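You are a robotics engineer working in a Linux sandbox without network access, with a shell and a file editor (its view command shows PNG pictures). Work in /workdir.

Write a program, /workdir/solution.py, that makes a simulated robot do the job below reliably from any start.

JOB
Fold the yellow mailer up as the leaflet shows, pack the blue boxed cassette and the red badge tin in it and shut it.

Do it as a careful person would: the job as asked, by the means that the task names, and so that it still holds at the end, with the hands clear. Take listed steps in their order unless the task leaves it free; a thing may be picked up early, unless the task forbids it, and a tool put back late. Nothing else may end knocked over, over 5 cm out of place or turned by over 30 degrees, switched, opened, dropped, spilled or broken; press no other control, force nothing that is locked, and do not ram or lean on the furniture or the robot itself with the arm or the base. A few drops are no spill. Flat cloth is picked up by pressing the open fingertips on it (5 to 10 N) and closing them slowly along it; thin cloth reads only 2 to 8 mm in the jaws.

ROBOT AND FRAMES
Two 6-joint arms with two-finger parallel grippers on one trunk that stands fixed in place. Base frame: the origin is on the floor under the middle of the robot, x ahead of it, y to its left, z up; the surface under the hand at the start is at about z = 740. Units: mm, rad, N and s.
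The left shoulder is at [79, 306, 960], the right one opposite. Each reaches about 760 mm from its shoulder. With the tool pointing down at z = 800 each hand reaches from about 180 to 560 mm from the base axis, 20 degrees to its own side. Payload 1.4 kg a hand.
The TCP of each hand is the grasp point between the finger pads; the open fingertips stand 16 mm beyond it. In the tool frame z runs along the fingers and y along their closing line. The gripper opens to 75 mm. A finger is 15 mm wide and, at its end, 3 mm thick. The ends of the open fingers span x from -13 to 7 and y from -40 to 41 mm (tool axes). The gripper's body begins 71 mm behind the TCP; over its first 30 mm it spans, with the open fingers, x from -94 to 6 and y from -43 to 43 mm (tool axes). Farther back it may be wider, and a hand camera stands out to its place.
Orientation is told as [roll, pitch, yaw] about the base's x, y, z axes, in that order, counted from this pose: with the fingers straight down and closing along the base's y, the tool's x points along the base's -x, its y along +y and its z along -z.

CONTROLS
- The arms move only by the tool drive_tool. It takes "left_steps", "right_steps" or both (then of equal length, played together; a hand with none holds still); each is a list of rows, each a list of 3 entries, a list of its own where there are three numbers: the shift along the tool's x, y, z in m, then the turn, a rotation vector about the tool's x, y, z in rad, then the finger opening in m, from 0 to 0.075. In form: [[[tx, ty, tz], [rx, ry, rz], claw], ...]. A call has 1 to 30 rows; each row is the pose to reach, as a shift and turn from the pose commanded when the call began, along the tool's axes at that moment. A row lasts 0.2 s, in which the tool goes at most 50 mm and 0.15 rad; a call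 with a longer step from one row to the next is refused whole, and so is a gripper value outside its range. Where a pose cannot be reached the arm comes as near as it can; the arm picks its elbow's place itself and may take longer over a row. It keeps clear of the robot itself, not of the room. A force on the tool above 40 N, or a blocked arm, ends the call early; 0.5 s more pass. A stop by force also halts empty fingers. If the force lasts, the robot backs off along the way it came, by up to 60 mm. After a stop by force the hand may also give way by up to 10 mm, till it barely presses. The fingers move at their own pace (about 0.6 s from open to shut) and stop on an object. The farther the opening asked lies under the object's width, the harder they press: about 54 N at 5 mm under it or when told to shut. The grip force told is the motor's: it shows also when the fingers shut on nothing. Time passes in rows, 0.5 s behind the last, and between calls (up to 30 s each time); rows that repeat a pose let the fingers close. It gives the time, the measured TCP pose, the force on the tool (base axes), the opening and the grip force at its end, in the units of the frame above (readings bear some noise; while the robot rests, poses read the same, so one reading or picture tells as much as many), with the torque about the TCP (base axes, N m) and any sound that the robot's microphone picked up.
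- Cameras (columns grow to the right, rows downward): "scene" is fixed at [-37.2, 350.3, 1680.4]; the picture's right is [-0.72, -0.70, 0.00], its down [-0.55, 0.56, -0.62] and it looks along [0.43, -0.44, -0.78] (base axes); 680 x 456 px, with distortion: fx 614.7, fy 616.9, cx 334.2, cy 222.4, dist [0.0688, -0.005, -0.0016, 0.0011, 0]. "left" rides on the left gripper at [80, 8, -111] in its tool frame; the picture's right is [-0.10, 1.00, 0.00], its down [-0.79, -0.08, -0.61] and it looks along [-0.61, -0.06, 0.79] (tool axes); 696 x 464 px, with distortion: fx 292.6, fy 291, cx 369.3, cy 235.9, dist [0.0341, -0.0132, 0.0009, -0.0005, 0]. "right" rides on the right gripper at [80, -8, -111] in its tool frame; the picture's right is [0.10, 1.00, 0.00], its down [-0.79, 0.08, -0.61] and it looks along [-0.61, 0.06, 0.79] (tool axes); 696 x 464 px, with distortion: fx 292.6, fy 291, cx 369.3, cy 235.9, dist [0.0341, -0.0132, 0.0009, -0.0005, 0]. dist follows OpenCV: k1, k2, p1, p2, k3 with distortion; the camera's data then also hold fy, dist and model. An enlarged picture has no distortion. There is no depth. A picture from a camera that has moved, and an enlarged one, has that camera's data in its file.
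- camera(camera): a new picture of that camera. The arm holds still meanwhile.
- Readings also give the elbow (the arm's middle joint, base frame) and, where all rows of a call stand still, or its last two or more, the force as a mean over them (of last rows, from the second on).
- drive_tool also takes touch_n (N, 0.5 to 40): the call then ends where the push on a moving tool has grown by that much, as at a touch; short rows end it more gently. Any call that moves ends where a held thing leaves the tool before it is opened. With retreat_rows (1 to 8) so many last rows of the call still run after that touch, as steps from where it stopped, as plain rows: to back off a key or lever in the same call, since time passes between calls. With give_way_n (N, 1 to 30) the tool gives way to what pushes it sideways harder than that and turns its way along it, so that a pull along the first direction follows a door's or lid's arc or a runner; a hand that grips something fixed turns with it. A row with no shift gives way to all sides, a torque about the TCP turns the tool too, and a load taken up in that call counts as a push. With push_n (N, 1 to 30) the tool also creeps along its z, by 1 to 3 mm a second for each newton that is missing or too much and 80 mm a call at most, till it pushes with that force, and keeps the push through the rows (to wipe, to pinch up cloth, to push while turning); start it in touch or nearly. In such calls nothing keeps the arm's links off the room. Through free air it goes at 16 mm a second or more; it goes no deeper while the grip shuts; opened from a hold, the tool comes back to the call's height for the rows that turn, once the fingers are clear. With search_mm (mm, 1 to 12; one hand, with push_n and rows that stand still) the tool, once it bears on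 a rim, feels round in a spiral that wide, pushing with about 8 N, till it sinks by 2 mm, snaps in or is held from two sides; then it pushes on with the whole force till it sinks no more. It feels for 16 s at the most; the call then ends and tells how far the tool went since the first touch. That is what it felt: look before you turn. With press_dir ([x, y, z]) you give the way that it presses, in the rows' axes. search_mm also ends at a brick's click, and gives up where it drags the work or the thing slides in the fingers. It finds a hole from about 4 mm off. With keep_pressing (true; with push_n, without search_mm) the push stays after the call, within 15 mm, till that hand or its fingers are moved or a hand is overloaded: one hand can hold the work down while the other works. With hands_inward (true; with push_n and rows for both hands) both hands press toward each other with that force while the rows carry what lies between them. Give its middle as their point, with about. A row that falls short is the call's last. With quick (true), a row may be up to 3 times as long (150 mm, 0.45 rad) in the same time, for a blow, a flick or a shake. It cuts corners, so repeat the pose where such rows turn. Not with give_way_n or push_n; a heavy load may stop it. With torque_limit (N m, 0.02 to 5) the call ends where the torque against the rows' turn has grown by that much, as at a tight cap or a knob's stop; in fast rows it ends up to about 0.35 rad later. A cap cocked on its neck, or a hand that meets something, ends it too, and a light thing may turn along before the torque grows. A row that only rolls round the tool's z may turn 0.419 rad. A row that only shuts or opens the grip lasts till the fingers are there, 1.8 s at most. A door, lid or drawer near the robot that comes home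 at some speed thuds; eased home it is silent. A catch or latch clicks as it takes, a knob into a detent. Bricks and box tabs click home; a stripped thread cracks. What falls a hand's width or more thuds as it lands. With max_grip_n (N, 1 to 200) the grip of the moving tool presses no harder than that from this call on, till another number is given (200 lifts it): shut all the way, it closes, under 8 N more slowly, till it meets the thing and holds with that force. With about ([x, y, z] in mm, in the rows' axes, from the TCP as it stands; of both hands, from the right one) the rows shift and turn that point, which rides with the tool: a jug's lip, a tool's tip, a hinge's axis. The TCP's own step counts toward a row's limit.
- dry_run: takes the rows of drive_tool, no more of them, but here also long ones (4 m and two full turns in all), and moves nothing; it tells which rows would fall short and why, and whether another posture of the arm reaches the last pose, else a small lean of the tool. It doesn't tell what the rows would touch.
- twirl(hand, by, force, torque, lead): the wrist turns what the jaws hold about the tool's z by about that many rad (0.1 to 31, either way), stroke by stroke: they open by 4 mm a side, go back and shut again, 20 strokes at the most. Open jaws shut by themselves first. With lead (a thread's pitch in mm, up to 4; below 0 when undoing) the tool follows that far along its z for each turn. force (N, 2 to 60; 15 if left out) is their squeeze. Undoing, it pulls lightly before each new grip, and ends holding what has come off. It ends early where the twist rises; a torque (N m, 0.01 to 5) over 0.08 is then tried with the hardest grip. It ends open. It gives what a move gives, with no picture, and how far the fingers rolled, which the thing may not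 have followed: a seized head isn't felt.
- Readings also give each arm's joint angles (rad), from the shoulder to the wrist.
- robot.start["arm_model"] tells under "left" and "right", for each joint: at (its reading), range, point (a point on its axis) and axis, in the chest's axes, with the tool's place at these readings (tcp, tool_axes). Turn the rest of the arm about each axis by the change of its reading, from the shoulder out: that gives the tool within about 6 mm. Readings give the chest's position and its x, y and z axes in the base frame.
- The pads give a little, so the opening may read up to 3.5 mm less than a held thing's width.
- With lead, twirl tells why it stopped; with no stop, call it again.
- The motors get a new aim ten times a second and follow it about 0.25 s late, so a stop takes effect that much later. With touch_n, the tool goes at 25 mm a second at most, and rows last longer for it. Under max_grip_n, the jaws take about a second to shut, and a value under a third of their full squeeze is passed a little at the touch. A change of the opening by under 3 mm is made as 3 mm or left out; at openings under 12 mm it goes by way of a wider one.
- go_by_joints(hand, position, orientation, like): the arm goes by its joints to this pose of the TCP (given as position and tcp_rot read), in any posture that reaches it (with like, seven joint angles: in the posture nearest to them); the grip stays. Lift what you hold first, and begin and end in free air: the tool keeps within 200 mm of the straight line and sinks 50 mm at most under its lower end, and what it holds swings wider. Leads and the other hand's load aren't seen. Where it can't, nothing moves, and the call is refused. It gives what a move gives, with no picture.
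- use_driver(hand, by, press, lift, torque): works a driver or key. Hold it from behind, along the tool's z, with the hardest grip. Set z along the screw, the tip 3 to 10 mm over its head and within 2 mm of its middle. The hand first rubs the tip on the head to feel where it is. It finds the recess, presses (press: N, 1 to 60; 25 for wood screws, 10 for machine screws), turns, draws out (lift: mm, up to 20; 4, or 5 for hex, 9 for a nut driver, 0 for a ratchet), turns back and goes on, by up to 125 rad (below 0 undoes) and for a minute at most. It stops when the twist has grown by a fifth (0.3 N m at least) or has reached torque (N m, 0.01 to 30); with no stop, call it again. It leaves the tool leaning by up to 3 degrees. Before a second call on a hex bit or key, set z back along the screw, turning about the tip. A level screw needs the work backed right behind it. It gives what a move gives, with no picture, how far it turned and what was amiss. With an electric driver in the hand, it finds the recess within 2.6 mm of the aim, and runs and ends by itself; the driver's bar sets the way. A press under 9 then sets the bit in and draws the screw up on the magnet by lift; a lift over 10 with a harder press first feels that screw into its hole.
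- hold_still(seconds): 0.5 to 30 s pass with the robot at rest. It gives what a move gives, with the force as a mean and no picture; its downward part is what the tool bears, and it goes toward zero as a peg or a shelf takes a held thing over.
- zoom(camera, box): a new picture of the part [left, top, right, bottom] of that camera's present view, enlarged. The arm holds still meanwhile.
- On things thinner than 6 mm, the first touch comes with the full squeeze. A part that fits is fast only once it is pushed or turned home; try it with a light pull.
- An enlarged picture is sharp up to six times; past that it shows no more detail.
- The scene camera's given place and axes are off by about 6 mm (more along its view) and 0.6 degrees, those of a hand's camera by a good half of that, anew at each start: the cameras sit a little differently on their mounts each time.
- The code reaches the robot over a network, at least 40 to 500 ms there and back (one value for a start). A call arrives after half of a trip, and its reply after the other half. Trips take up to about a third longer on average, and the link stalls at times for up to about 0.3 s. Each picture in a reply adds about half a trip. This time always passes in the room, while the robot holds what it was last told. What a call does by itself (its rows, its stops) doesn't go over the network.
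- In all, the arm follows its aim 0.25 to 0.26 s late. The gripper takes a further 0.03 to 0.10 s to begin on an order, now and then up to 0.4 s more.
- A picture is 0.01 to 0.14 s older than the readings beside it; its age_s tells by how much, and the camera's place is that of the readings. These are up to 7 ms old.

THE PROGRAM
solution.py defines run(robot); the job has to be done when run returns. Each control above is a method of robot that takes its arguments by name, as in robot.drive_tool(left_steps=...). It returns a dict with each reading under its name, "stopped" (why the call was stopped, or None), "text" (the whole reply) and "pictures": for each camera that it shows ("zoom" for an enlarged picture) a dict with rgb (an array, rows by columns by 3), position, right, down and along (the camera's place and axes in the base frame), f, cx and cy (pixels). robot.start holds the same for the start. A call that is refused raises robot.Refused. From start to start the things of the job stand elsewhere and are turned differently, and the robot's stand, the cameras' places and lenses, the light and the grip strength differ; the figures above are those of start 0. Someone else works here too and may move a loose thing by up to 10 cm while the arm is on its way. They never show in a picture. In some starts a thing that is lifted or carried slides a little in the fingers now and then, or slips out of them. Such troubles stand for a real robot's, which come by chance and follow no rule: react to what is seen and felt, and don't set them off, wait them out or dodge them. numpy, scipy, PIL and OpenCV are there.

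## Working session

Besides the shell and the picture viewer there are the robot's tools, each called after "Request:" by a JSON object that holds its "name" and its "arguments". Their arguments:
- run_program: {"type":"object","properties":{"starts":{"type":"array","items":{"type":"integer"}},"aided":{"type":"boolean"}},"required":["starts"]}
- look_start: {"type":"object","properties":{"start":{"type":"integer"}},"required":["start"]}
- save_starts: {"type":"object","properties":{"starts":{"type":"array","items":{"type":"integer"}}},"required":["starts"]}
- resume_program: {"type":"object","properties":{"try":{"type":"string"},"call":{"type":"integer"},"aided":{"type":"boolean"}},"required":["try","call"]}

Start 0 reads:
t: 0.0
left_position: [299.9, 388.2, 953.1]
left_tcp_rot: [0.002, 0.01, 0.011]
left_ft_force: [0.2, -0.3, 0.0]
left_ft_torque: [0.06, 0.0, -0.01]
left_finger_gap: 75.1
left_grasp_force: 0.1
left_joint angles: [-0.3, 0.112, 0.0, 1.817, 1.223, 1.576, -0.29]
left_elbow: [107.1, 314.9, 1221.9]
right_position: [323.0, -312.9, 953.6]
right_tcp_rot: [0.009, -0.007, 0.009]
right_ft_force: [1.2, -0.2, 0.3]
right_ft_torque: [-0.01, -0.03, 0.03]
right_finger_gap: 75.1
right_grasp_force: 0.1
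right_joint angles: [-0.045, 0.133, 0.0, 1.787, 1.215, 1.562, -0.054]
right_elbow: [115.1, -301.9, 1222.0]
chest position: [-0.1, -0.0, 960.2]
chest axes: [[1.0, -0.0004, 0.0], [0.0004, 1.0, 0.0], [0.0, 0.0, 1.0]]
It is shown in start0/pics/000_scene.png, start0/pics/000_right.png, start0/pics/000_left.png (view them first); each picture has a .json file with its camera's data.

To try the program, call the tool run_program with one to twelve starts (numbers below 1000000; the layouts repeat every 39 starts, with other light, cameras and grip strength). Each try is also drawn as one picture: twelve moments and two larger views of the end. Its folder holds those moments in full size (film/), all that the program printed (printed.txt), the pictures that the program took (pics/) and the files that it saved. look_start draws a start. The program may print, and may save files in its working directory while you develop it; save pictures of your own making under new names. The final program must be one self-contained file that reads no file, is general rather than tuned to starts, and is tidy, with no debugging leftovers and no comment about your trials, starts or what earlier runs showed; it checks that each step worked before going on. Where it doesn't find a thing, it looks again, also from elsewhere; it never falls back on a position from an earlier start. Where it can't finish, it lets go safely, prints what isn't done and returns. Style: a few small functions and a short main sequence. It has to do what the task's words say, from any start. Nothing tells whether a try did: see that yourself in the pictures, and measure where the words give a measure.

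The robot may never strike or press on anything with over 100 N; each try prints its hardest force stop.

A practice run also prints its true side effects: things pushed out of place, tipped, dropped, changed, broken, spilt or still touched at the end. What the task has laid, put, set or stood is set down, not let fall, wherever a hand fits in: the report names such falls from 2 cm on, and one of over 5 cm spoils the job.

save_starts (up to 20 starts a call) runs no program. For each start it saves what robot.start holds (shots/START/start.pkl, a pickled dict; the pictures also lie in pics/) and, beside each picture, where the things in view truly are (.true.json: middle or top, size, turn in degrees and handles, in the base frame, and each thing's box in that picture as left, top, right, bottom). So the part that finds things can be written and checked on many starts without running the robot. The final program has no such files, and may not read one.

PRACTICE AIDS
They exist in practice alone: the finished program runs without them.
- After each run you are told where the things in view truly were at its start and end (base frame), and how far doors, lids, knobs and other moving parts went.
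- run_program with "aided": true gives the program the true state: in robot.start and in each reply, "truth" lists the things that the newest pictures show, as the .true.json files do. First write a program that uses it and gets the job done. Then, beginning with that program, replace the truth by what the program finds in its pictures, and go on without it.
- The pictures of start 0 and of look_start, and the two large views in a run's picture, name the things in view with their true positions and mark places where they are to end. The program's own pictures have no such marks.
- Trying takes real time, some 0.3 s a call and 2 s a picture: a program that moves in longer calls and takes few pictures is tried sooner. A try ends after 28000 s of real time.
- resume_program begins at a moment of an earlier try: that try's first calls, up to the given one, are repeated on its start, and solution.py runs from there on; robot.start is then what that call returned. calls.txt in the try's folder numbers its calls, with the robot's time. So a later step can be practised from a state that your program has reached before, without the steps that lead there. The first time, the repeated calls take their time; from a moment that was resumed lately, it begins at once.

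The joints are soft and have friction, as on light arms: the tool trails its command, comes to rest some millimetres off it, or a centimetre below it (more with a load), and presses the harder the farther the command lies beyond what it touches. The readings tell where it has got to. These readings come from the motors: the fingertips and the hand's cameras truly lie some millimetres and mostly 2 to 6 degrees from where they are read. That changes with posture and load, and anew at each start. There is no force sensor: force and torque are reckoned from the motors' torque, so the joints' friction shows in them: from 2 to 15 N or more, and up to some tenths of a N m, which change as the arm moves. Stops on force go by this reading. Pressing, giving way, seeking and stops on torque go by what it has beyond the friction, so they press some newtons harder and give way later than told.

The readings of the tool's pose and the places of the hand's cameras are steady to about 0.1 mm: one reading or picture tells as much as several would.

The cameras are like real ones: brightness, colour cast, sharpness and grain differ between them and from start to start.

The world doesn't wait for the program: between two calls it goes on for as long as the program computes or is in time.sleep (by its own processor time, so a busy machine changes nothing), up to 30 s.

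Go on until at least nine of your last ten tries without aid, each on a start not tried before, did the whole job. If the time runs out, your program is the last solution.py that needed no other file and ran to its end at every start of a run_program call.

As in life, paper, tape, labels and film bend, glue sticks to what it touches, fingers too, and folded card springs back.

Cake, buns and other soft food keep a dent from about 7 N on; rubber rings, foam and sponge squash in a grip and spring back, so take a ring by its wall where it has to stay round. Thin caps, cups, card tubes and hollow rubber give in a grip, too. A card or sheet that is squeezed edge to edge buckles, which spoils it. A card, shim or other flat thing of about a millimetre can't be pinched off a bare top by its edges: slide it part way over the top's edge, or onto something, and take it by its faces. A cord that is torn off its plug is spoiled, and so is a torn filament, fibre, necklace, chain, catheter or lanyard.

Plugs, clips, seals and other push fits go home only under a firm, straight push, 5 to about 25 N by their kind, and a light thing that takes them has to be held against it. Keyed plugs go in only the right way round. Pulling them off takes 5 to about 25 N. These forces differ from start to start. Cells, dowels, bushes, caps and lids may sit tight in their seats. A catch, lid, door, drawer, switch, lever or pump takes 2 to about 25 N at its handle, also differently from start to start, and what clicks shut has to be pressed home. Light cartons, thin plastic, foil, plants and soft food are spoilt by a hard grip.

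```bash
cd /workdir; ls -laR . | head -60; cat start0/pics/*.json; nproc; free -g; python3 -c "import sys, numpy, scipy, cv2, PIL; print(sys.version, numpy.__version__, scipy.__version__, cv2.__version__, PIL.__version__)"
```

```text
.:
total 16
drwxr-xr-x  4 agent agent 4096 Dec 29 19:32 .
drwxr-xr-x 22 root  root  4096 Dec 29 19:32 ..
drwxr-xr-x  2 agent agent 4096 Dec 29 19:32 pics
drwxr-xr-x  3 agent agent 4096 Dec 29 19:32 start0

./pics:
total 8
drwxr-xr-x 2 agent agent 4096 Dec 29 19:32 .
drwxr-xr-x 4 agent agent 4096 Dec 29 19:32 ..

./start0:
total 12
drwxr-xr-x 3 agent agent 4096 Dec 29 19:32 .
drwxr-xr-x 4 agent agent 4096 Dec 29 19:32 ..
drwxr-xr-x 2 agent agent 4096 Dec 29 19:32 pics

./start0/pics:
total 1400
drwxr-xr-x 2 agent agent   4096 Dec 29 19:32 .
drwxr-xr-x 3 agent agent   4096 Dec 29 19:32 ..
-rw-r--r-- 1 agent agent    275 Jan  1  1970 000_left.json
-rw-r--r-- 1 agent agent 485955 Jan  1  1970 000_left.png
-rw-r--r-- 1 agent agent    276 Jan  1  1970 000_right.json
-rw-r--r-- 1 agent agent 442795 Jan  1  1970 000_right.png
-rw-r--r-- 1 agent agent    275 Jan  1  1970 000_scene.json
-rw-r--r-- 1 agent agent 476057 Jan  1  1970 000_scene.png
{"position": [220.3, 395.5, 1064.3], "right": [0.0876, 0.9961, 0.0005], "down": [0.7939, -0.0701, 0.6039], "along": [0.6016, -0.0525, -0.797], "f": 292.6, "cx": 369.3, "cy": 235.9, "fy": 291.0, "dist": [0.0341, -0.0132, 0.0009, -0.0005, 0], "model": "radial", "age_s": 0.115}{"position": [241.8, -322.2, 1063.8], "right": [-0.1074, 0.9942, 0.0077], "down": [0.7816, 0.0796, 0.6186], "along": [0.6145, 0.0724, -0.7856], "f": 292.6, "cx": 369.3, "cy": 235.9, "fy": 291.0, "dist": [0.0341, -0.0132, 0.0009, -0.0005, 0], "model": "radial", "age_s": 0.087}{"position": [-37.2, 350.3, 1680.4], "right": [-0.7151, -0.6991,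 0.0], "down": [-0.5483, 0.5608, -0.6204], "along": [0.4337, -0.4436, -0.7843], "f": 614.7, "cx": 334.2, "cy": 222.4, "fy": 616.9, "dist": [0.0688, -0.005, -0.0016, 0.0011, 0], "model": "radial", "age_s": 0.101}2
               total        used        free      shared  buff/cache   available
Mem:               3           0           3           0           0           3
Swap:              0           0           0
3.13.15 (main, Aug  5 2026, 12:25:43) [GCC 15.3.0] 2.3.5 1.16.1 4.12.0 12.3.0
```

View /workdir/start0/pics/000_scene.png

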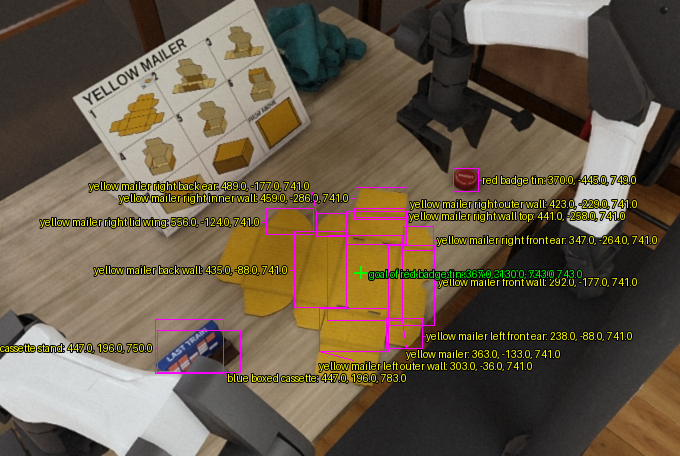

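View /workdir/start0/pics/000_left.png

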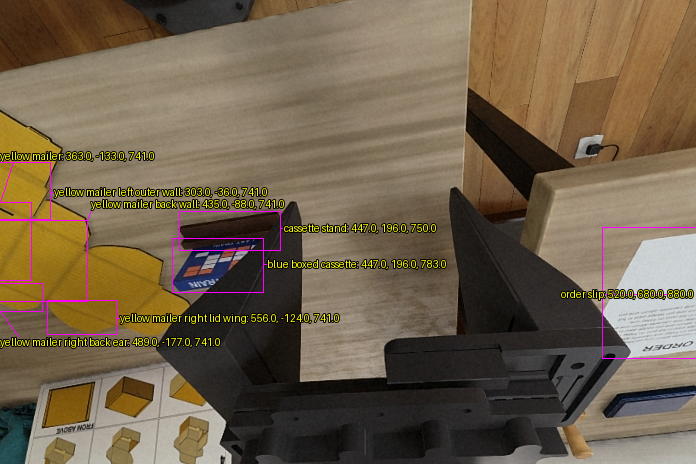

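View /workdir/start0/pics/000_right.png

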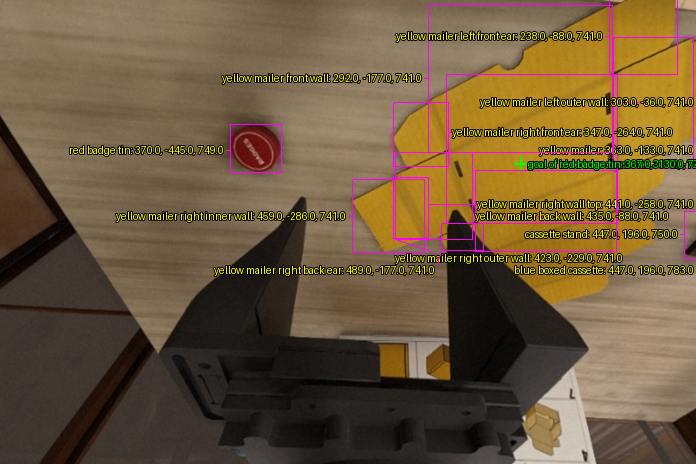

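Request:
{"name": "save_starts", "arguments": {"starts": [0,1,2,3,4,5,6,7,8,9,10,11,12,13,14,15,16,17,18,19]}}

```text
shots/0: start.pkl, pics/000_scene.true.json, pics/000_right.true.json, pics/000_left.true.json
shots/1: start.pkl, pics/000_scene.true.json, pics/000_right.true.json, pics/000_left.true.json
shots/2: start.pkl, pics/000_scene.true.json, pics/000_right.true.json, pics/000_left.true.json
shots/3: start.pkl, pics/000_scene.true.json, pics/000_right.true.json, pics/000_left.true.json
shots/4: start.pkl, pics/000_scene.true.json, pics/000_right.true.json, pics/000_left.true.json
shots/5: start.pkl, pics/000_scene.true.json, pics/000_right.true.json, pics/000_left.true.json
shots/6: start.pkl, pics/000_scene.true.json, pics/000_right.true.json, pics/000_left.true.json
shots/7: start.pkl, pics/000_scene.true.json, pics/000_right.true.json, pics/000_left.true.json
shots/8: start.pkl, pics/000_scene.true.json, pics/000_right.true.json, pics/000_left.true.json
shots/9: start.pkl, pics/000_scene.true.json, pics/000_right.true.json, pics/000_left.true.json
shots/10: start.pkl, pics/000_scene.true.json, pics/000_right.true.json, pics/000_left.true.json
shots/11: start.pkl, pics/000_scene.true.json, pics/000_right.true.json, pics/000_left.true.json
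shots/12: start.pkl, pics/000_scene.true.json, pics/000_right.true.json, pics/000_left.true.json
shots/13: start.pkl, pics/000_scene.true.json, pics/000_right.true.json, pics/000_left.true.json
shots/14: start.pkl, pics/000_scene.true.json, pics/000_right.true.json, pics/000_left.true.json
shots/15: start.pkl, pics/000_scene.true.json, pics/000_right.true.json, pics/000_left.true.json
shots/16: start.pkl, pics/000_scene.true.json, pics/000_right.true.json, pics/000_left.true.json
shots/17: start.pkl, pics/000_scene.true.json, pics/000_right.true.json, pics/000_left.true.json
shots/18: start.pkl, pics/000_scene.true.json, pics/000_right.true.json, pics/000_left.true.json
shots/19: start.pkl, pics/000_scene.true.json, pics/000_right.true.json, pics/000_left.true.json
```

```bash
cd /workdir; cat > solution.py <<'EOF'
import numpy as np
from PIL import Image
def run(robot):
    s = robot.start
    for k,v in s.items():
        if k!='pictures': print(k, v)
    r = robot.zoom(camera='scene', box=[60,0,330,240])
    print(r['text'])
    r = robot.zoom(camera='scene', box=[80,70,200,190])
    r = robot.zoom(camera='scene', box=[160,10,290,130])
    r = robot.zoom(camera='scene', box=[190,60,320,190])
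    r = robot.zoom(camera='scene', box=[110,100,240,230])
    r = robot.zoom(camera='scene', box=[200,170,460,400])
    r = robot.zoom(camera='right', box=[340,0,696,310])
EOF
```

```text
(no output)
```

Request:
{"name": "run_program", "arguments": {"starts": [0], "aided": true}}

```text
start 0: the program ran to its end; ended at 3 s after 7 calls; force stops 0; side effects: none; picture: runs/002_start0/film.png
truly, at the start (base frame, mm): yellow mailer middle [363.0, -133.0, 741.0], turned -58.0 degrees; blue boxed cassette middle [447.0, 196.0, 783.0], turned -91.0 degrees; yellow mailer inside top [367.0, -130.0, 743.0], turned -58.0 degrees; red badge tin middle [370.0, -445.0, 749.0], turned -152.0 degrees; yellow mailer right front ear middle [347.0, -264.0, 741.0], turned to -0.0 degrees (shut 90.0, open 0.0); yellow mailer right wall top middle [441.0, -258.0, 741.0], turned to 0.0 degrees (shut 90.0, open 0.0); yellow mailer right outer wall middle [423.0, -229.0, 741.0], turned to -0.0 degrees (shut 90.0, open 0.0); yellow mailer right inner wall middle [459.0, -286.0, 741.0], turned to 0.0 degrees (shut 90.0, open 0.0); yellow mailer front wall middle [292.0, -177.0, 741.0], turned to 0.0 degrees (shut 90.0, open 0.0); yellow mailer right back ear middle [489.0, -177.0, 741.0], turned to 0.0 degrees (shut 90.0, open 0.0); cassette stand middle [447.0, 196.0, 750.0], turned -91.0 degrees; yellow mailer left front ear middle [238.0, -88.0, 741.0], turned to -0.0 degrees (shut 90.0, open 0.0); yellow mailer back wall middle [435.0, -88.0, 741.0], turned to -0.0 degrees (shut 90.0, open 0.0); yellow mailer left outer wall middle [303.0, -36.0, 741.0], turned to -0.0 degrees (shut 90.0, open 0.0); yellow mailer right lid wing middle [556.0, -124.0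, 741.0], turned to 0.0 degrees (shut 90.0, open 0.0); order slip middle [520.0, 680.0, 880.0], its own corners [[415.0, 754.0, 880.0], [415.0, 606.0, 880.0], [625.0, 606.0, 880.0], [625.0, 754.0, 880.0]], 99% lying open
truly, at the end (base frame, mm): yellow mailer middle [363.0, -133.0, 741.0], turned -58.0 degrees; blue boxed cassette middle [447.0, 196.0, 783.0], turned -91.0 degrees; yellow mailer inside top [367.0, -130.0, 743.0], turned -58.0 degrees; red badge tin middle [370.0, -445.0, 749.0], turned -152.0 degrees; yellow mailer right front ear middle [347.0, -264.0, 741.0], turned to -0.0 degrees (shut 90.0, open 0.0); yellow mailer right wall top middle [441.0, -258.0, 741.0], turned to 0.0 degrees (shut 90.0, open 0.0); yellow mailer right outer wall middle [423.0, -229.0, 741.0], turned to -0.0 degrees (shut 90.0, open 0.0); yellow mailer right inner wall middle [459.0, -286.0, 741.0], turned to 0.0 degrees (shut 90.0, open 0.0); yellow mailer front wall middle [292.0, -177.0, 741.0], turned to 0.0 degrees (shut 90.0, open 0.0); yellow mailer right back ear middle [489.0, -177.0, 741.0], turned to 0.0 degrees (shut 90.0, open 0.0); yellow mailer left front ear middle [238.0, -88.0, 741.0], turned to -0.0 degrees (shut 90.0, open 0.0); cassette stand middle [447.0, 196.0, 750.0], turned -91.0 degrees; yellow mailer back wall middle [435.0, -88.0, 741.0], turned to -0.0 degrees (shut 90.0, open 0.0); yellow mailer left outer wall middle [303.0, -36.0, 741.0], turned to -0.0 degrees (shut 90.0, open 0.0); yellow mailer right lid wing middle [556.0, -124.0, 741.0], turned to 0.0 degrees (shut 90.0, open 0.0); order slip middle [520.0, 680.0, 880.0], its own corners [[415.0, 754.0, 880.0], [415.0, 606.0, 880.0], [625.0, 606.0, 880.0], [625.0, 754.0, 880.0]],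 99% lying open
truly, parts that move: yellow mailer right front ear turns from 90 (shut) to 0 (open) degrees: -0 at the start, -0 to -0 on the way, -0 at the end; yellow mailer right wall top turns from 90 (shut) to 0 (open) degrees: 0 at the start, 0 to 0 on the way, 0 at the end; yellow mailer right outer wall turns from 90 (shut) to 0 (open) degrees: -0 at the start, -0 to -0 on the way, -0 at the end; yellow mailer right inner wall turns from 90 (shut) to 0 (open) degrees: 0 at the start, 0 to 0 on the way, 0 at the end; yellow mailer front wall turns from 90 (shut) to 0 (open) degrees: 0 at the start, 0 to 0 on the way, 0 at the end; yellow mailer right back ear turns from 90 (shut) to 0 (open) degrees: 0 at the start, 0 to 0 on the way, 0 at the end; yellow mailer left front ear turns from 90 (shut) to 0 (open) degrees: -0 at the start, -0 to -0 on the way, -0 at the end; yellow mailer back wall turns from 90 (shut) to 0 (open) degrees: -0 at the start, -0 to -0 on the way, -0 at the end
'shut_open': [90.0, 0.0]}, {'name': 'yellow mailer back wall', 'centre': [435.0, -88.0, 741.0], 'moves': 'turns', 'axis': [0.53, -0.85, 0.0], 'pivot': [409.0, -104.0, 741.0], 'now': -0.0, 'shut_open': [90.0, 0.0]}, {'name': 'yellow mailer left outer wall', 'centre': [303.0, -36.0, 741.0], 'moves': 'turns', 'axis': [0.85, 0.53, 0.0], 'pivot': [319.0, -62.0, 741.0], 'now': -0.0, 'shut_open': [90.0, 0.0]}, {'name': 'yellow mailer right lid wing', 'centre': [556.0, -124.0, 741.0], 'handles': [[576.0, -137.0, 741.0]], 'moves': 'turns', 'axis': [-0.85, -0.53, 0.0], 'pivot': [542.0, -106.0, 741.0], 'now': 0.0, 'shut_open': [90.0, 0.0]}, {'name': 'order slip', 'centre': [520.0, 680.0, 880.0], 'corners': [[415.0, 606.0, 880.0], [625.0, 606.0, 880.0], [625.0, 754.0, 880.0], [415.0, 754.0,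 880.0]], 'top_z': 881.0, 'own_corners': [[415.0, 754.0, 880.0], [415.0, 606.0, 880.0], [625.0, 606.0, 880.0], [625.0, 754.0, 880.0]], 'lies_open': 0.99}]
arm_model {'left': {'at': [-0.30072, 0.11135, 0.00017, 1.81619, 1.22417, 1.57516, -0.2906], 'range': [[-2.58309, 3.01942], [-1.53589, 2.05949], [0.0, 0.0], [0.03491, 3.05433], [-1.53589, 1.53589], [0.03491, 3.10669], [-2.05949, 2.05949]], 'point': [[60.0, 300.0, -40.9], [79.1, 305.9, 0.0], [79.1, 305.9, 0.0], [107.1, 314.6, 262.4], [346.4, 388.8, 233.0], [383.4, 400.3, 158.6], [345.3, 388.6, 123.7]], 'axis': [[0.0, 0.0, -1.0], [-0.2962, 0.9551, 0.0], [0.0, 0.0, 0.0], [-0.2962, 0.9551, 0.0], [-0.2962, 0.9551, 0.0], [0.9551, 0.2962, -0.0101], [0.011, -0.0012, 0.9999]], 'slides': [False, False, False, False, False, False, False], 'tcp': [299.9, 388.3, -6.8], 'tool_axes': [[-0.9999, -0.0102, 0.011], [-0.0101, 0.9999, 0.0013], [-0.011, 0.0012, -0.9999]]}, 'right': {'at': [-0.04485, 0.13334, 0.0, 1.78704, 1.2151, 1.5619, -0.0548], 'range': [[-2.58309, 3.01942], [-1.53589, 2.05949], [0.0, 0.0], [0.03491, 3.05433], [-1.53589, 1.53589], [0.03491, 3.10669], [-2.05949, 2.05949]], 'point': [[60.0, -300.0, -40.9], [80.0, -300.9, 0.0], [80.0, -300.9, 0.0], [115.0, -302.4, 261.7], [365.5, -313.7, 234.1], [405.4, -315.5, 160.4], [366.2, -313.4, 124.9]], 'axis': [[0.0, 0.0, 1.0], [0.0449, 0.999, 0.0], [0.0, 0.0, 0.0], [0.0449, 0.999, 0.0], [0.0449, 0.999, 0.0], [-0.999, 0.0449, -0.0063], [0.0067, 0.0085, -0.9999]], 'slides': [False, False, False, False, False, False, False], 'tcp': [323.1, -312.8, -6.4], 'tool_axes': [[-0.9999, -0.0099, -0.0068], [-0.0099, 0.9999, 0.0085], [0.0067, 0.0085, -0.9999]]}}
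1.92 times; it has an f, cx and cy of its own
```

```bash
cd /workdir; ls -R runs | head -50; cat runs/002_start0/printed.txt | head -c 9000; cat runs/002_start0/calls.txt
```

```text
runs:
002_start0

runs/002_start0:
calls.txt
film
film.png
pics
printed.txt
solution.py

runs/002_start0/film:
00_0s.png
01_0s.png
02_0s.png
03_0s.png
04_0s.png
05_0s.png
06_3s.png
07_3s.png
08_3s.png
09_3s.png
10_3s.png
11_3s.png

runs/002_start0/pics:
000_left.json
000_left.png
000_right.json
000_right.png
000_scene.json
000_scene.png
001_zoom.json
001_zoom.png
002_zoom.json
002_zoom.png
003_zoom.json
003_zoom.png
004_zoom.json
004_zoom.png
005_zoom.json
005_zoom.png
006_zoom.json
006_zoom.png
007_zoom.json
007_zoom.png
stopped None
text t: 0.0
left_position: [299.9, 388.2, 953.1]
left_tcp_rot: [0.002, 0.01, 0.011]
left_ft_force: [0.2, -0.3, 0.0]
left_ft_torque: [0.06, 0.0, -0.01]
left_finger_gap: 75.1
left_grasp_force: 0.1
left_joint angles: [-0.3, 0.112, 0.0, 1.817, 1.223, 1.576, -0.29]
left_elbow: [107.1, 314.9, 1221.9]
right_position: [323.0, -312.9, 953.6]
right_tcp_rot: [0.009, -0.007, 0.009]
right_ft_force: [1.2, -0.2, 0.3]
right_ft_torque: [-0.01, -0.03, 0.03]
right_finger_gap: 75.1
right_grasp_force: 0.1
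right_joint angles: [-0.045, 0.133, 0.0, 1.787, 1.215, 1.562, -0.054]
right_elbow: [115.1, -301.9, 1222.0]
chest position: [-0.1, -0.0, 960.2]
chest axes: [[1.0, -0.0004, 0.0], [0.0004, 1.0, 0.0], [0.0, 0.0, 1.0]]
t 0.0
left_position [299.9, 388.2, 953.1]
left_tcp_rot [0.002, 0.01, 0.011]
left_ft_force [0.2, -0.3, 0.0]
left_ft_torque [0.06, 0.0, -0.01]
left_finger_gap 75.1
left_grasp_force 0.1
left_joint angles [-0.3, 0.112, 0.0, 1.817, 1.223, 1.576, -0.29]
left_elbow [107.1, 314.9, 1221.9]
right_position [323.0, -312.9, 953.6]
right_tcp_rot [0.009, -0.007, 0.009]
right_ft_force [1.2, -0.2, 0.3]
right_ft_torque [-0.01, -0.03, 0.03]
right_finger_gap 75.1
right_grasp_force 0.1
right_joint angles [-0.045, 0.133, 0.0, 1.787, 1.215, 1.562, -0.054]
right_elbow [115.1, -301.9, 1222.0]
chest position [-0.1, -0.0, 960.2]
chest axes [[1.0, -0.0004, 0.0], [0.0004, 1.0, 0.0], [0.0, 0.0, 1.0]]
truth [{'name': 'yellow mailer', 'centre': [363.0, -133.0, 741.0], 'size': [166.0, 108.0, 3.0], 'yaw': -58.0, 'tilt': 0, 'foot_top_z': [740.0, 743.0]}, {'name': 'blue boxed cassette', 'centre': [447.0, 196.0, 783.0], 'size': [109.0, 70.0, 17.0], 'yaw': -91.0, 'tilt': 90, 'foot_top_z': [748.0, 818.0]}, {'name': 'yellow mailer inside', 'top': [367.0, -130.0, 743.0], 'size': [122.0, 81.0], 'yaw': -58.0}, {'name': 'red badge tin', 'centre': [370.0, -445.0, 749.0], 'size': [50.0, 50.0, 18.0], 'yaw': -152.0, 'tilt': 0, 'foot_top_z': [740.0, 758.0]}, {'name': 'yellow mailer right front ear', 'centre': [347.0, -264.0, 741.0], 'handles': [[360.0, -278.0, 741.0]], 'moves': 'turns', 'axis': [-0.85, -0.53, 0.0], 'pivot': [333.0, -245.0, 741.0], 'now': -0.0, 'shut_open': [90.0, 0.0]}, {'name': 'yellow mailer right wall top', 'centre': [441.0, -258.0, 741.0], 'moves': 'turns', 'axis': [-0.85, -0.53, 0.0], 'pivot':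 [439.0, -255.0, 741.0], 'now': 0.0, 'shut_open': [90.0, 0.0]}, {'name': 'yellow mailer right outer wall', 'centre': [423.0, -229.0, 741.0], 'moves': 'turns', 'axis': [-0.85, -0.53, 0.0], 'pivot': [407.0, -203.0, 741.0], 'now': -0.0, 'shut_open': [90.0, 0.0]}, {'name': 'yellow mailer right inner wall', 'centre': [459.0, -286.0, 741.0], 'handles': [[471.0, -305.0, 741.0]], 'moves': 'turns', 'axis': [-0.85, -0.53, 0.0], 'pivot': [443.0, -261.0, 741.0], 'now': 0.0, 'shut_open': [90.0, 0.0]}, {'name': 'yellow mailer front wall', 'centre': [292.0, -177.0, 741.0], 'moves': 'turns', 'axis': [-0.53, 0.85, 0.0], 'pivot': [317.0, -161.0, 741.0], 'now': 0.0, 'shut_open': [90.0, 0.0]}, {'name': 'yellow mailer right back ear', 'centre': [489.0, -177.0, 741.0], 'handles': [[495.0, -194.0, 741.0]], 'moves': 'turns', 'axis': [-0.85, -0.53, 0.0], 'pivot': [478.0, -155.0, 741.0], 'now': 0.0, 'shut_open': [90.0, 0.0]}, {'name': 'cassette stand', 'centre': [447.0, 196.0, 750.0], 'size': [130.0, 70.0, 20.0], 'yaw': -91.0, 'tilt': 0, 'foot_top_z': [740.0, 760.0]}, {'name': 'yellow mailer left front ear', 'centre': [238.0, -88.0, 741.0], 'handles': [[232.0, -71.0, 741.0]], 'moves': 'turns', 'axis': [0.85, 0.53, 0.0], 'pivot': [249.0, -110.0, 741.0], 'now': -0.0, 'shut_open': [90.0, 0.0]}, {'name': 'yellow mailer back wall', 'centre': [435.0, -88.0, 741.0], 'moves': 'turns', 'axis': [0.53, -0.85, 0.0], 'pivot': [409.0, -104.0, 741.0], 'now': -0.0, 'shut_open': [90.0, 0.0]}, {'name': 'yellow mailer left outer wall', 'centre': [303.0, -36.0, 741.0], 'moves': 'turns', 'axis': [0.85, 0.53, 0.0], 'pivot': [319.0, -62.0, 741.0], 'now': -0.0, 'shut_open': [90.0, 0.0]}, {'name': 'yellow mailer right lid wing', 'centre': [556.0, -124.0, 741.0], 'handles': [[576.0, -137.0, 741.0]], 'moves': 'turns', 'axis':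 [-0.85, -0.53, 0.0], 'pivot': [542.0, -106.0, 741.0], 'now': 0.0, 'shut_open': [90.0, 0.0]}, {'name': 'order slip', 'centre': [520.0, 680.0, 880.0], 'corners': [[415.0, 606.0, 880.0], [625.0, 606.0, 880.0], [625.0, 754.0, 880.0], [415.0, 754.0, 880.0]], 'top_z': 881.0, 'own_corners': [[415.0, 754.0, 880.0], [415.0, 606.0, 880.0], [625.0, 606.0, 880.0], [625.0, 754.0, 880.0]], 'lies_open': 0.99}]
arm_model {'left': {'at': [-0.30072, 0.11135, 0.00017, 1.81619, 1.22417, 1.57516, -0.2906], 'range': [[-2.58309, 3.01942], [-1.53589, 2.05949], [0.0, 0.0], [0.03491, 3.05433], [-1.53589, 1.53589], [0.03491, 3.10669], [-2.05949, 2.05949]], 'point': [[60.0, 300.0, -40.9], [79.1, 305.9, 0.0], [79.1, 305.9, 0.0], [107.1, 314.6, 262.4], [346.4, 388.8, 233.0], [383.4, 400.3, 158.6], [345.3, 388.6, 123.7]], 'axis': [[0.0, 0.0, -1.0], [-0.2962, 0.9551, 0.0], [0.0, 0.0, 0.0], [-0.2962, 0.9551, 0.0], [-0.2962, 0.9551, 0.0], [0.9551, 0.2962, -0.0101], [0.011, -0.0012, 0.9999]], 'slides': [False, False, False, False, False, False, False], 'tcp': [299.9, 388.3, -6.8], 'tool_axes': [[-0.9999, -0.0102, 0.011], [-0.0101, 0.9999, 0.0013], [-0.011, 0.0012, -0.9999]]}, 'right': {'at': [-0.04485, 0.13334, 0.0, 1.78704, 1.2151, 1.5619, -0.0548], 'range': [[-2.58309, 3.01942], [-1.53589, 2.05949], [0.0, 0.0], [0.03491, 3.05433], [-1.53589, 1.53589], [0.03491, 3.10669], [-2.05949, 2.05949]], 'point': [[60.0, -300.0, -40.9], [80.0, -300.9, 0.0], [80.0, -300.9, 0.0], [115.0, -302.4, 261.7], [365.5, -313.7, 234.1], [405.4, -315.5, 160.4], [366.2, -313.4, 124.9]], 'axis': [[0.0, 0.0, 1.0], [0.0449, 0.999, 0.0], [0.0, 0.0, 0.0], [0.0449, 0.999, 0.0], [0.0449, 0.999, 0.0], [-0.999, 0.0449, -0.0063], [0.0067, 0.0085, -0.9999]], 'slides': [False, False, False, False, False, False, False], 'tcp': [323.1, -312.8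, -6.4], 'tool_axes': [[-0.9999, -0.0099, -0.0068], [-0.0099, 0.9999, 0.0085], [0.0067, 0.0085, -0.9999]]}}
1.92 times; it has an f, cx and cy of its own
1 0.2 s zoom
2 0.6 s zoom
3 1.0 s zoom
4 1.4 s zoom
5 1.8 s zoom
6 2.1 s zoom
7 2.5 s zoom
```

View /workdir/runs/002_start0/pics/001_zoom.png

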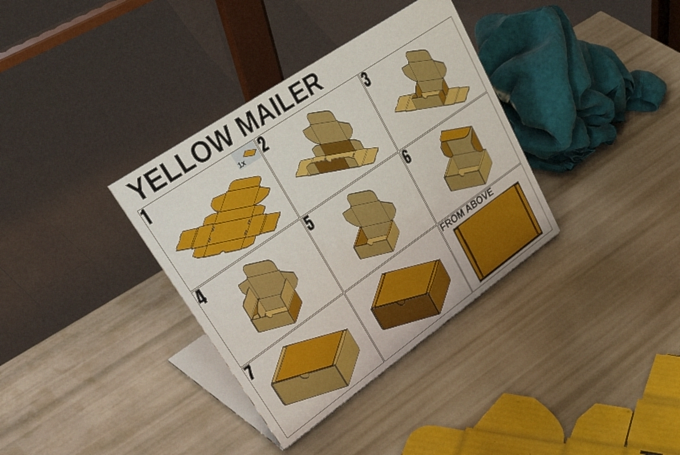

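View /workdir/runs/002_start0/pics/002_zoom.png

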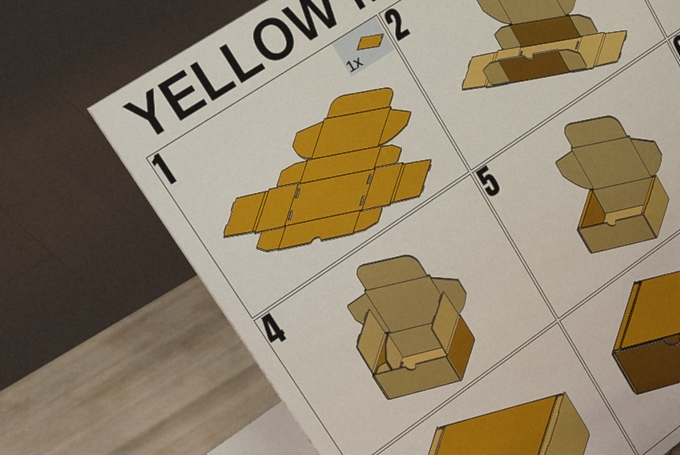

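View /workdir/runs/002_start0/pics/003_zoom.png

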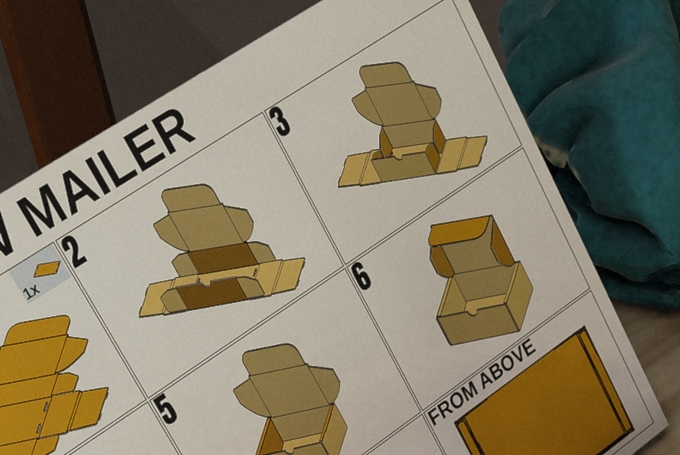

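View /workdir/runs/002_start0/pics/004_zoom.png

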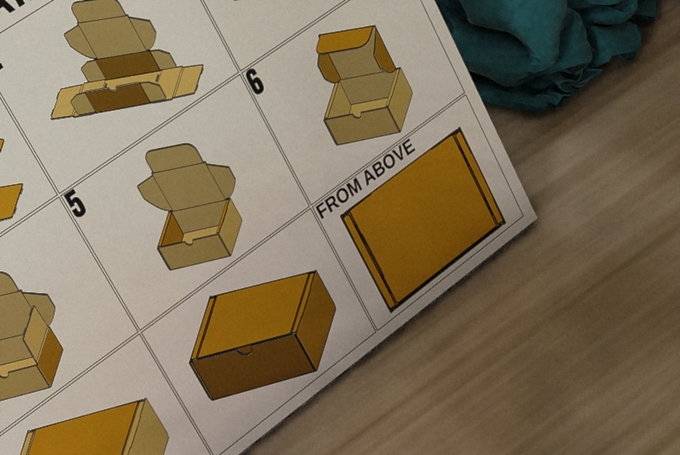

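View /workdir/runs/002_start0/pics/005_zoom.png

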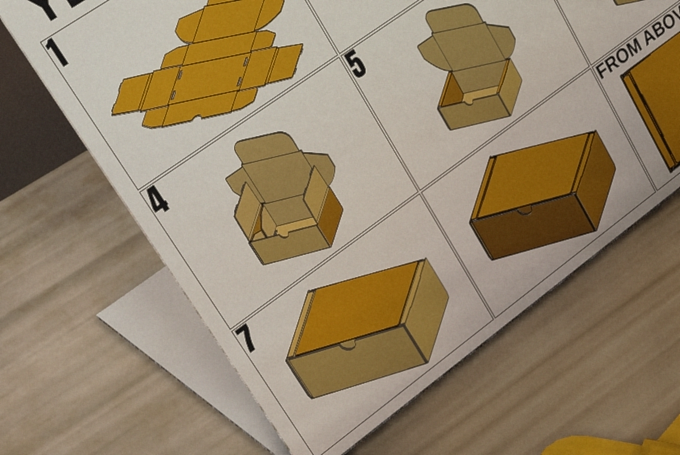

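View /workdir/runs/002_start0/pics/006_zoom.png

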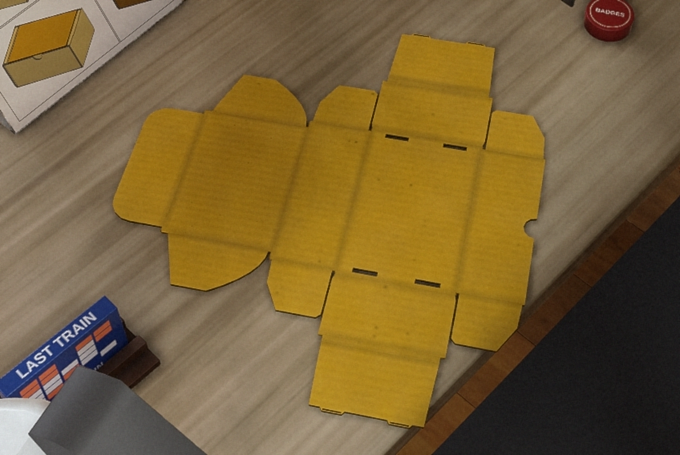

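View /workdir/runs/002_start0/film.png

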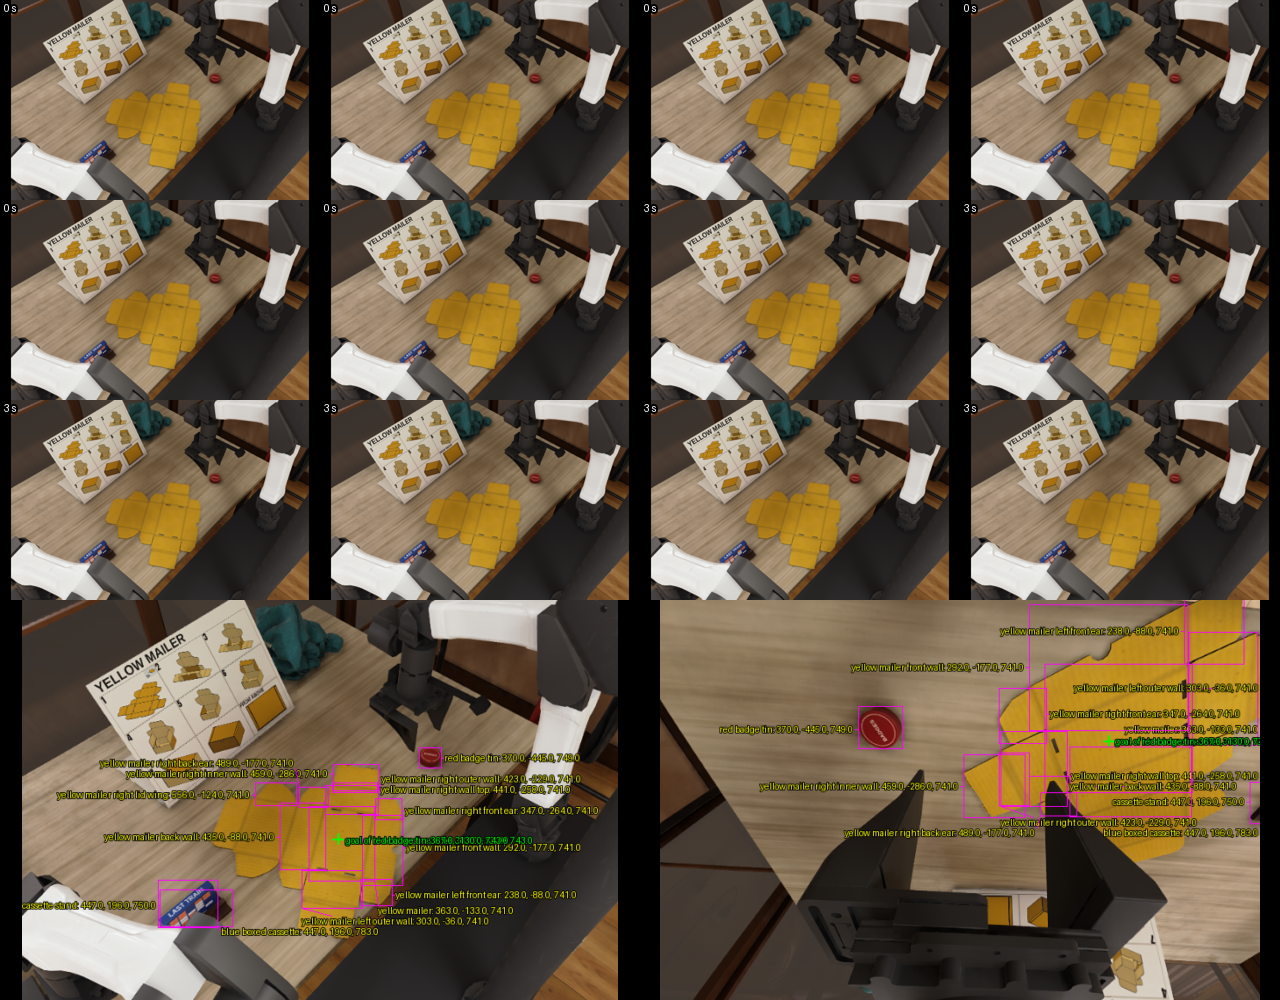

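```bash
cd /workdir; cat > montage.py <<'EOF'
import sys
from PIL import Image, ImageDraw
def montage(files, out, cols=3, scale=1.0, labels=None):
    ims=[Image.open(f).convert('RGB') for f in files]
    w=int(max(i.width for i in ims)*scale); h=int(max(i.height for i in ims)*scale)
    rows=(len(ims)+cols-1)//cols
    M=Image.new('RGB',(w*cols,h*rows))
    for k,i in enumerate(ims):
        i=i.resize((int(i.width*scale),int(i.height*scale)),Image.LANCZOS)
        d=ImageDraw.Draw(i); d.rectangle([0,0,200,12],fill=(0,0,0)); d.text((2,0),labels[k] if labels else files[k][-34:],fill=(255,255,255))
        M.paste(i,((k%cols)*w,(k//cols)*h))
    M.save(out)
if __name__=='__main__':
    montage(sys.argv[4:],sys.argv[1],int(sys.argv[2]),float(sys.argv[3]))
EOF
python3 montage.py /tmp/m1.png 3 0.75 shots/{1,2,3,4,5,6,7,8,9}/pics/000_scene.png
python3 montage.py /tmp/m2.png 3 0.75 shots/{10,11,12,13,14,15,16,17,18}/pics/000_scene.png
python3 - <<'EOF'
import json,pickle
for s in range(20):
    T={}
    for c in ['scene','left','right']:
        d=json.load(open(f'shots/{s}/pics/000_{c}.true.json'))
        if s==0 and c=='scene': print(str(d)[:600])
        for t in (d if isinstance(d,list) else d.get('things',d)):
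            T[t['name']]=t
    st=pickle.load(open(f'shots/{s}/start.pkl','rb'))
    print(s,[(n[:12],T[n].get('centre'),T[n].get('size'),T[n].get('yaw')) for n in ['yellow mailer','blue boxed cassette','red badge tin'] if n in T], st['chest position'], st['pictures']['scene']['position'], [n for n in T if 'yellow' not in n and n not in ['blue boxed cassette','red badge tin','cassette stand']])
EOF
```

```text
{'time_s': 0.0, 'things': [{'name': 'yellow mailer', 'centre': [363.0, -133.0, 741.0], 'size': [166.0, 108.0, 3.0], 'yaw': -58.0, 'tilt': 0, 'foot_top_z': [740.0, 743.0], 'box': [327, 235, 402, 320]}, {'name': 'blue boxed cassette', 'centre': [447.0, 196.0, 783.0], 'size': [109.0, 70.0, 17.0], 'yaw': -91.0, 'tilt': 90, 'foot_top_z': [748.0, 818.0], 'box': [155, 319, 223, 373]}, {'name': 'yellow mailer inside', 'top': [367.0, -130.0, 743.0], 'size': [122.0, 81.0], 'yaw': -58.0}, {'name': 'red badge tin', 'centre': [370.0, -445.0, 749.0], 'size': [50.0, 50.0, 18.0], 'yaw': -152.0, 'tilt': 0, 'fo
0 [('yellow maile', [363.0, -133.0, 741.0], [166.0, 108.0, 3.0], -58.0), ('blue boxed c', [447.0, 196.0, 783.0], [109.0, 70.0, 17.0], -91.0), ('red badge ti', [370.0, -445.0, 749.0], [50.0, 50.0, 18.0], -152.0)] [-0.1, -0.0, 960.2] [ -37.2  350.3 1680.4] ['order slip']
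1 [('yellow maile', [380.0, -99.0, 741.0], [166.0, 108.0, 3.0], -87.0), ('blue boxed c', [346.0, 243.0, 783.0], [109.0, 70.0, 17.0], -89.0), ('red badge ti', [313.0, -359.0, 749.0], [50.0, 50.0, 18.0], 164.0)] [-0.0, -0.0, 960.0] [ 137.   549.2 1550.7] []
2 [('yellow maile', [376.0, 76.0, 741.0], [166.0, 108.0, 3.0], -71.0), ('blue boxed c', [451.0, 380.0, 783.0], [109.0, 70.0, 17.0], -90.0), ('red badge ti', [403.0, -278.0, 749.0], [50.0, 50.0, 18.0], 153.0)] [-0.0, 0.0, 960.1] [ 360.1 -743.3 1349.1] []
3 [('yellow maile', [367.0, 29.0, 741.0], [166.0, 108.0, 3.0], -87.0), ('blue boxed c', [410.0, 371.0, 783.0], [109.0, 70.0, 17.0], -91.0), ('red badge ti', [366.0, -248.0, 749.0], [50.0, 50.0, 18.0], -176.0)] [-0.0, 0.0, 959.8] [  40.6 -624.5 1340.8] []
4 [('yellow maile', [367.0, -10.0, 741.0], [166.0, 108.0, 3.0], -101.0), ('blue boxed c', [406.0, 311.0, 783.0], [109.0, 70.0, 17.0], -90.0), ('red badge ti', [371.0, -336.0, 749.0], [50.0, 50.0, 18.0], 162.0)] [-0.1, 0.2, 959.9] [  86.4 -887.7 1753.3] []
5 [('yellow maile', [405.0, -147.0, 741.0], [166.0, 108.0, 3.0], -15.0), ('blue boxed c', [447.0, 256.0, 783.0], [109.0, 70.0, 17.0], -90.0), ('red badge ti', [368.0, -365.0, 749.0], [50.0, 50.0, 18.0], 144.0)] [0.2, 0.1, 960.0] [-136.9  418.7 1605. ] ['order slip']
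6 [('yellow maile', [462.0, -41.0, 741.0], [166.0, 108.0, 3.0], -73.0), ('blue boxed c', [520.0, 282.0, 783.0], [109.0, 70.0, 17.0], -92.0), ('red badge ti', [484.0, -416.0, 749.0], [50.0, 50.0, 18.0], -170.0)] [-0.1, -0.2, 960.1] [ -275.5 -1298.4  1792.8] []
7 [('yellow maile', [464.0, 51.0, 741.0], [166.0, 108.0, 3.0], -108.0), ('blue boxed c', [552.0, 429.0, 783.0], [109.0, 70.0, 17.0], -91.0), ('red badge ti', [472.0, -216.0, 749.0], [50.0, 50.0, 18.0], -176.0)] [-0.1, 0.0, 960.0] [ 448.6  901.  1392.5] []
8 [('yellow maile', [365.0, -71.0, 741.0], [166.0, 108.0, 3.0], -120.0), ('blue boxed c', [392.0, 234.0, 783.0], [109.0, 70.0, 17.0], -87.0), ('red badge ti', [362.0, -399.0, 749.0], [50.0, 50.0, 18.0], -165.0)] [0.1, -0.1, 959.8] [ -30.4  655.5 1840.3] []
9 [('yellow maile', [363.0, 49.0, 741.0], [166.0, 108.0, 3.0], -86.0), ('blue boxed c', [443.0, 321.0, 783.0], [109.0, 70.0, 17.0], -93.0), ('red badge ti', [386.0, -299.0, 749.0], [50.0, 50.0, 18.0], 174.0)] [0.2, -0.1, 959.9] [ -48.7 -905.4 1523.2] []
10 [('yellow maile', [455.0, -43.0, 741.0], [166.0, 108.0, 3.0], -44.0), ('blue boxed c', [530.0, 365.0, 783.0], [109.0, 70.0, 17.0], -88.0), ('red badge ti', [460.0, -258.0, 749.0], [50.0, 50.0, 18.0], 168.0)] [0.0, -0.1, 959.8] [ 154.5 -492.9 1681.9] []
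11 [('yellow maile', [430.0, 15.0, 741.0], [166.0, 108.0, 3.0], -125.0), ('blue boxed c', [484.0, 333.0, 783.0], [109.0, 70.0, 17.0], -92.0), ('red badge ti', [458.0, -343.0, 749.0], [50.0, 50.0, 18.0], 165.0)] [0.1, -0.2, 960.0] [ 433.6 -814.5 1433.1] []
12 [('yellow maile', [349.0, 81.0, 741.0], [166.0, 108.0, 3.0], -126.0), ('blue boxed c', [390.0, 349.0, 783.0], [109.0, 70.0, 17.0], -87.0), ('red badge ti', [408.0, -276.0, 749.0], [50.0, 50.0, 18.0], 169.0)] [-0.1, -0.1, 959.8] [-313.7  857.1 2158.8] []
13 [('yellow maile', [407.0, 22.0, 741.0], [166.0, 108.0, 3.0], -157.0), ('blue boxed c', [438.0, 248.0, 783.0], [109.0, 70.0, 17.0], -88.0), ('red badge ti', [407.0, -373.0, 749.0], [50.0, 50.0, 18.0], -175.0)] [0.0, -0.1, 959.9] [  -4.3 -917.9 1732. ] ['order slip']
14 [('yellow maile', [394.0, -43.0, 741.0], [166.0, 108.0, 3.0], -81.0), ('blue boxed c', [457.0, 252.0, 783.0], [109.0, 70.0, 17.0], -89.0), ('red badge ti', [470.0, -392.0, 749.0], [50.0, 50.0, 18.0], -168.0)] [0.0, -0.1, 960.1] [ 404.  -767.7 1464.5] []
15 [('yellow maile', [406.0, -122.0, 741.0], [166.0, 108.0, 3.0], 36.0), ('blue boxed c', [392.0, 268.0, 783.0], [109.0, 70.0, 17.0], -90.0), ('red badge ti', [368.0, -374.0, 749.0], [50.0, 50.0, 18.0], -173.0)] [-0.2, -0.1, 960.0] [  175.3 -1110.8  1580.9] []
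16 [('yellow maile', [447.0, 15.0, 741.0], [166.0, 108.0, 3.0], -74.0), ('blue boxed c', [453.0, 312.0, 783.0], [109.0, 70.0, 17.0], -89.0), ('red badge ti', [429.0, -327.0, 749.0], [50.0, 50.0, 18.0], 153.0)] [-0.0, -0.1, 959.9] [ 129.3 -963.1 1631.8] []
17 [('yellow maile', [438.0, 22.0, 741.0], [166.0, 108.0, 3.0], 37.0), ('blue boxed c', [420.0, 410.0, 783.0], [109.0, 70.0, 17.0], -90.0), ('red badge ti', [420.0, -220.0, 749.0], [50.0, 50.0, 18.0], 177.0)] [0.1, 0.2, 960.1] [ -58.8  830.9 1768.7] []
18 [('yellow maile', [389.0, -47.0, 741.0], [166.0, 108.0, 3.0], -106.0), ('blue boxed c', [413.0, 271.0, 783.0], [109.0, 70.0, 17.0], -92.0), ('red badge ti', [386.0, -360.0, 749.0], [50.0, 50.0, 18.0], 164.0)] [0.1, -0.1, 959.9] [ 302.4 -791.2 1460. ] []
19 [('yellow maile', [392.0, 98.0, 741.0], [166.0, 108.0, 3.0], -156.0), ('blue boxed c', [422.0, 346.0, 783.0], [109.0, 70.0, 17.0], -88.0), ('red badge ti', [379.0, -292.0, 749.0], [50.0, 50.0, 18.0], 176.0)] [-0.0, -0.2, 960.1] [ 305.6 -793.8 1413.8] []
```

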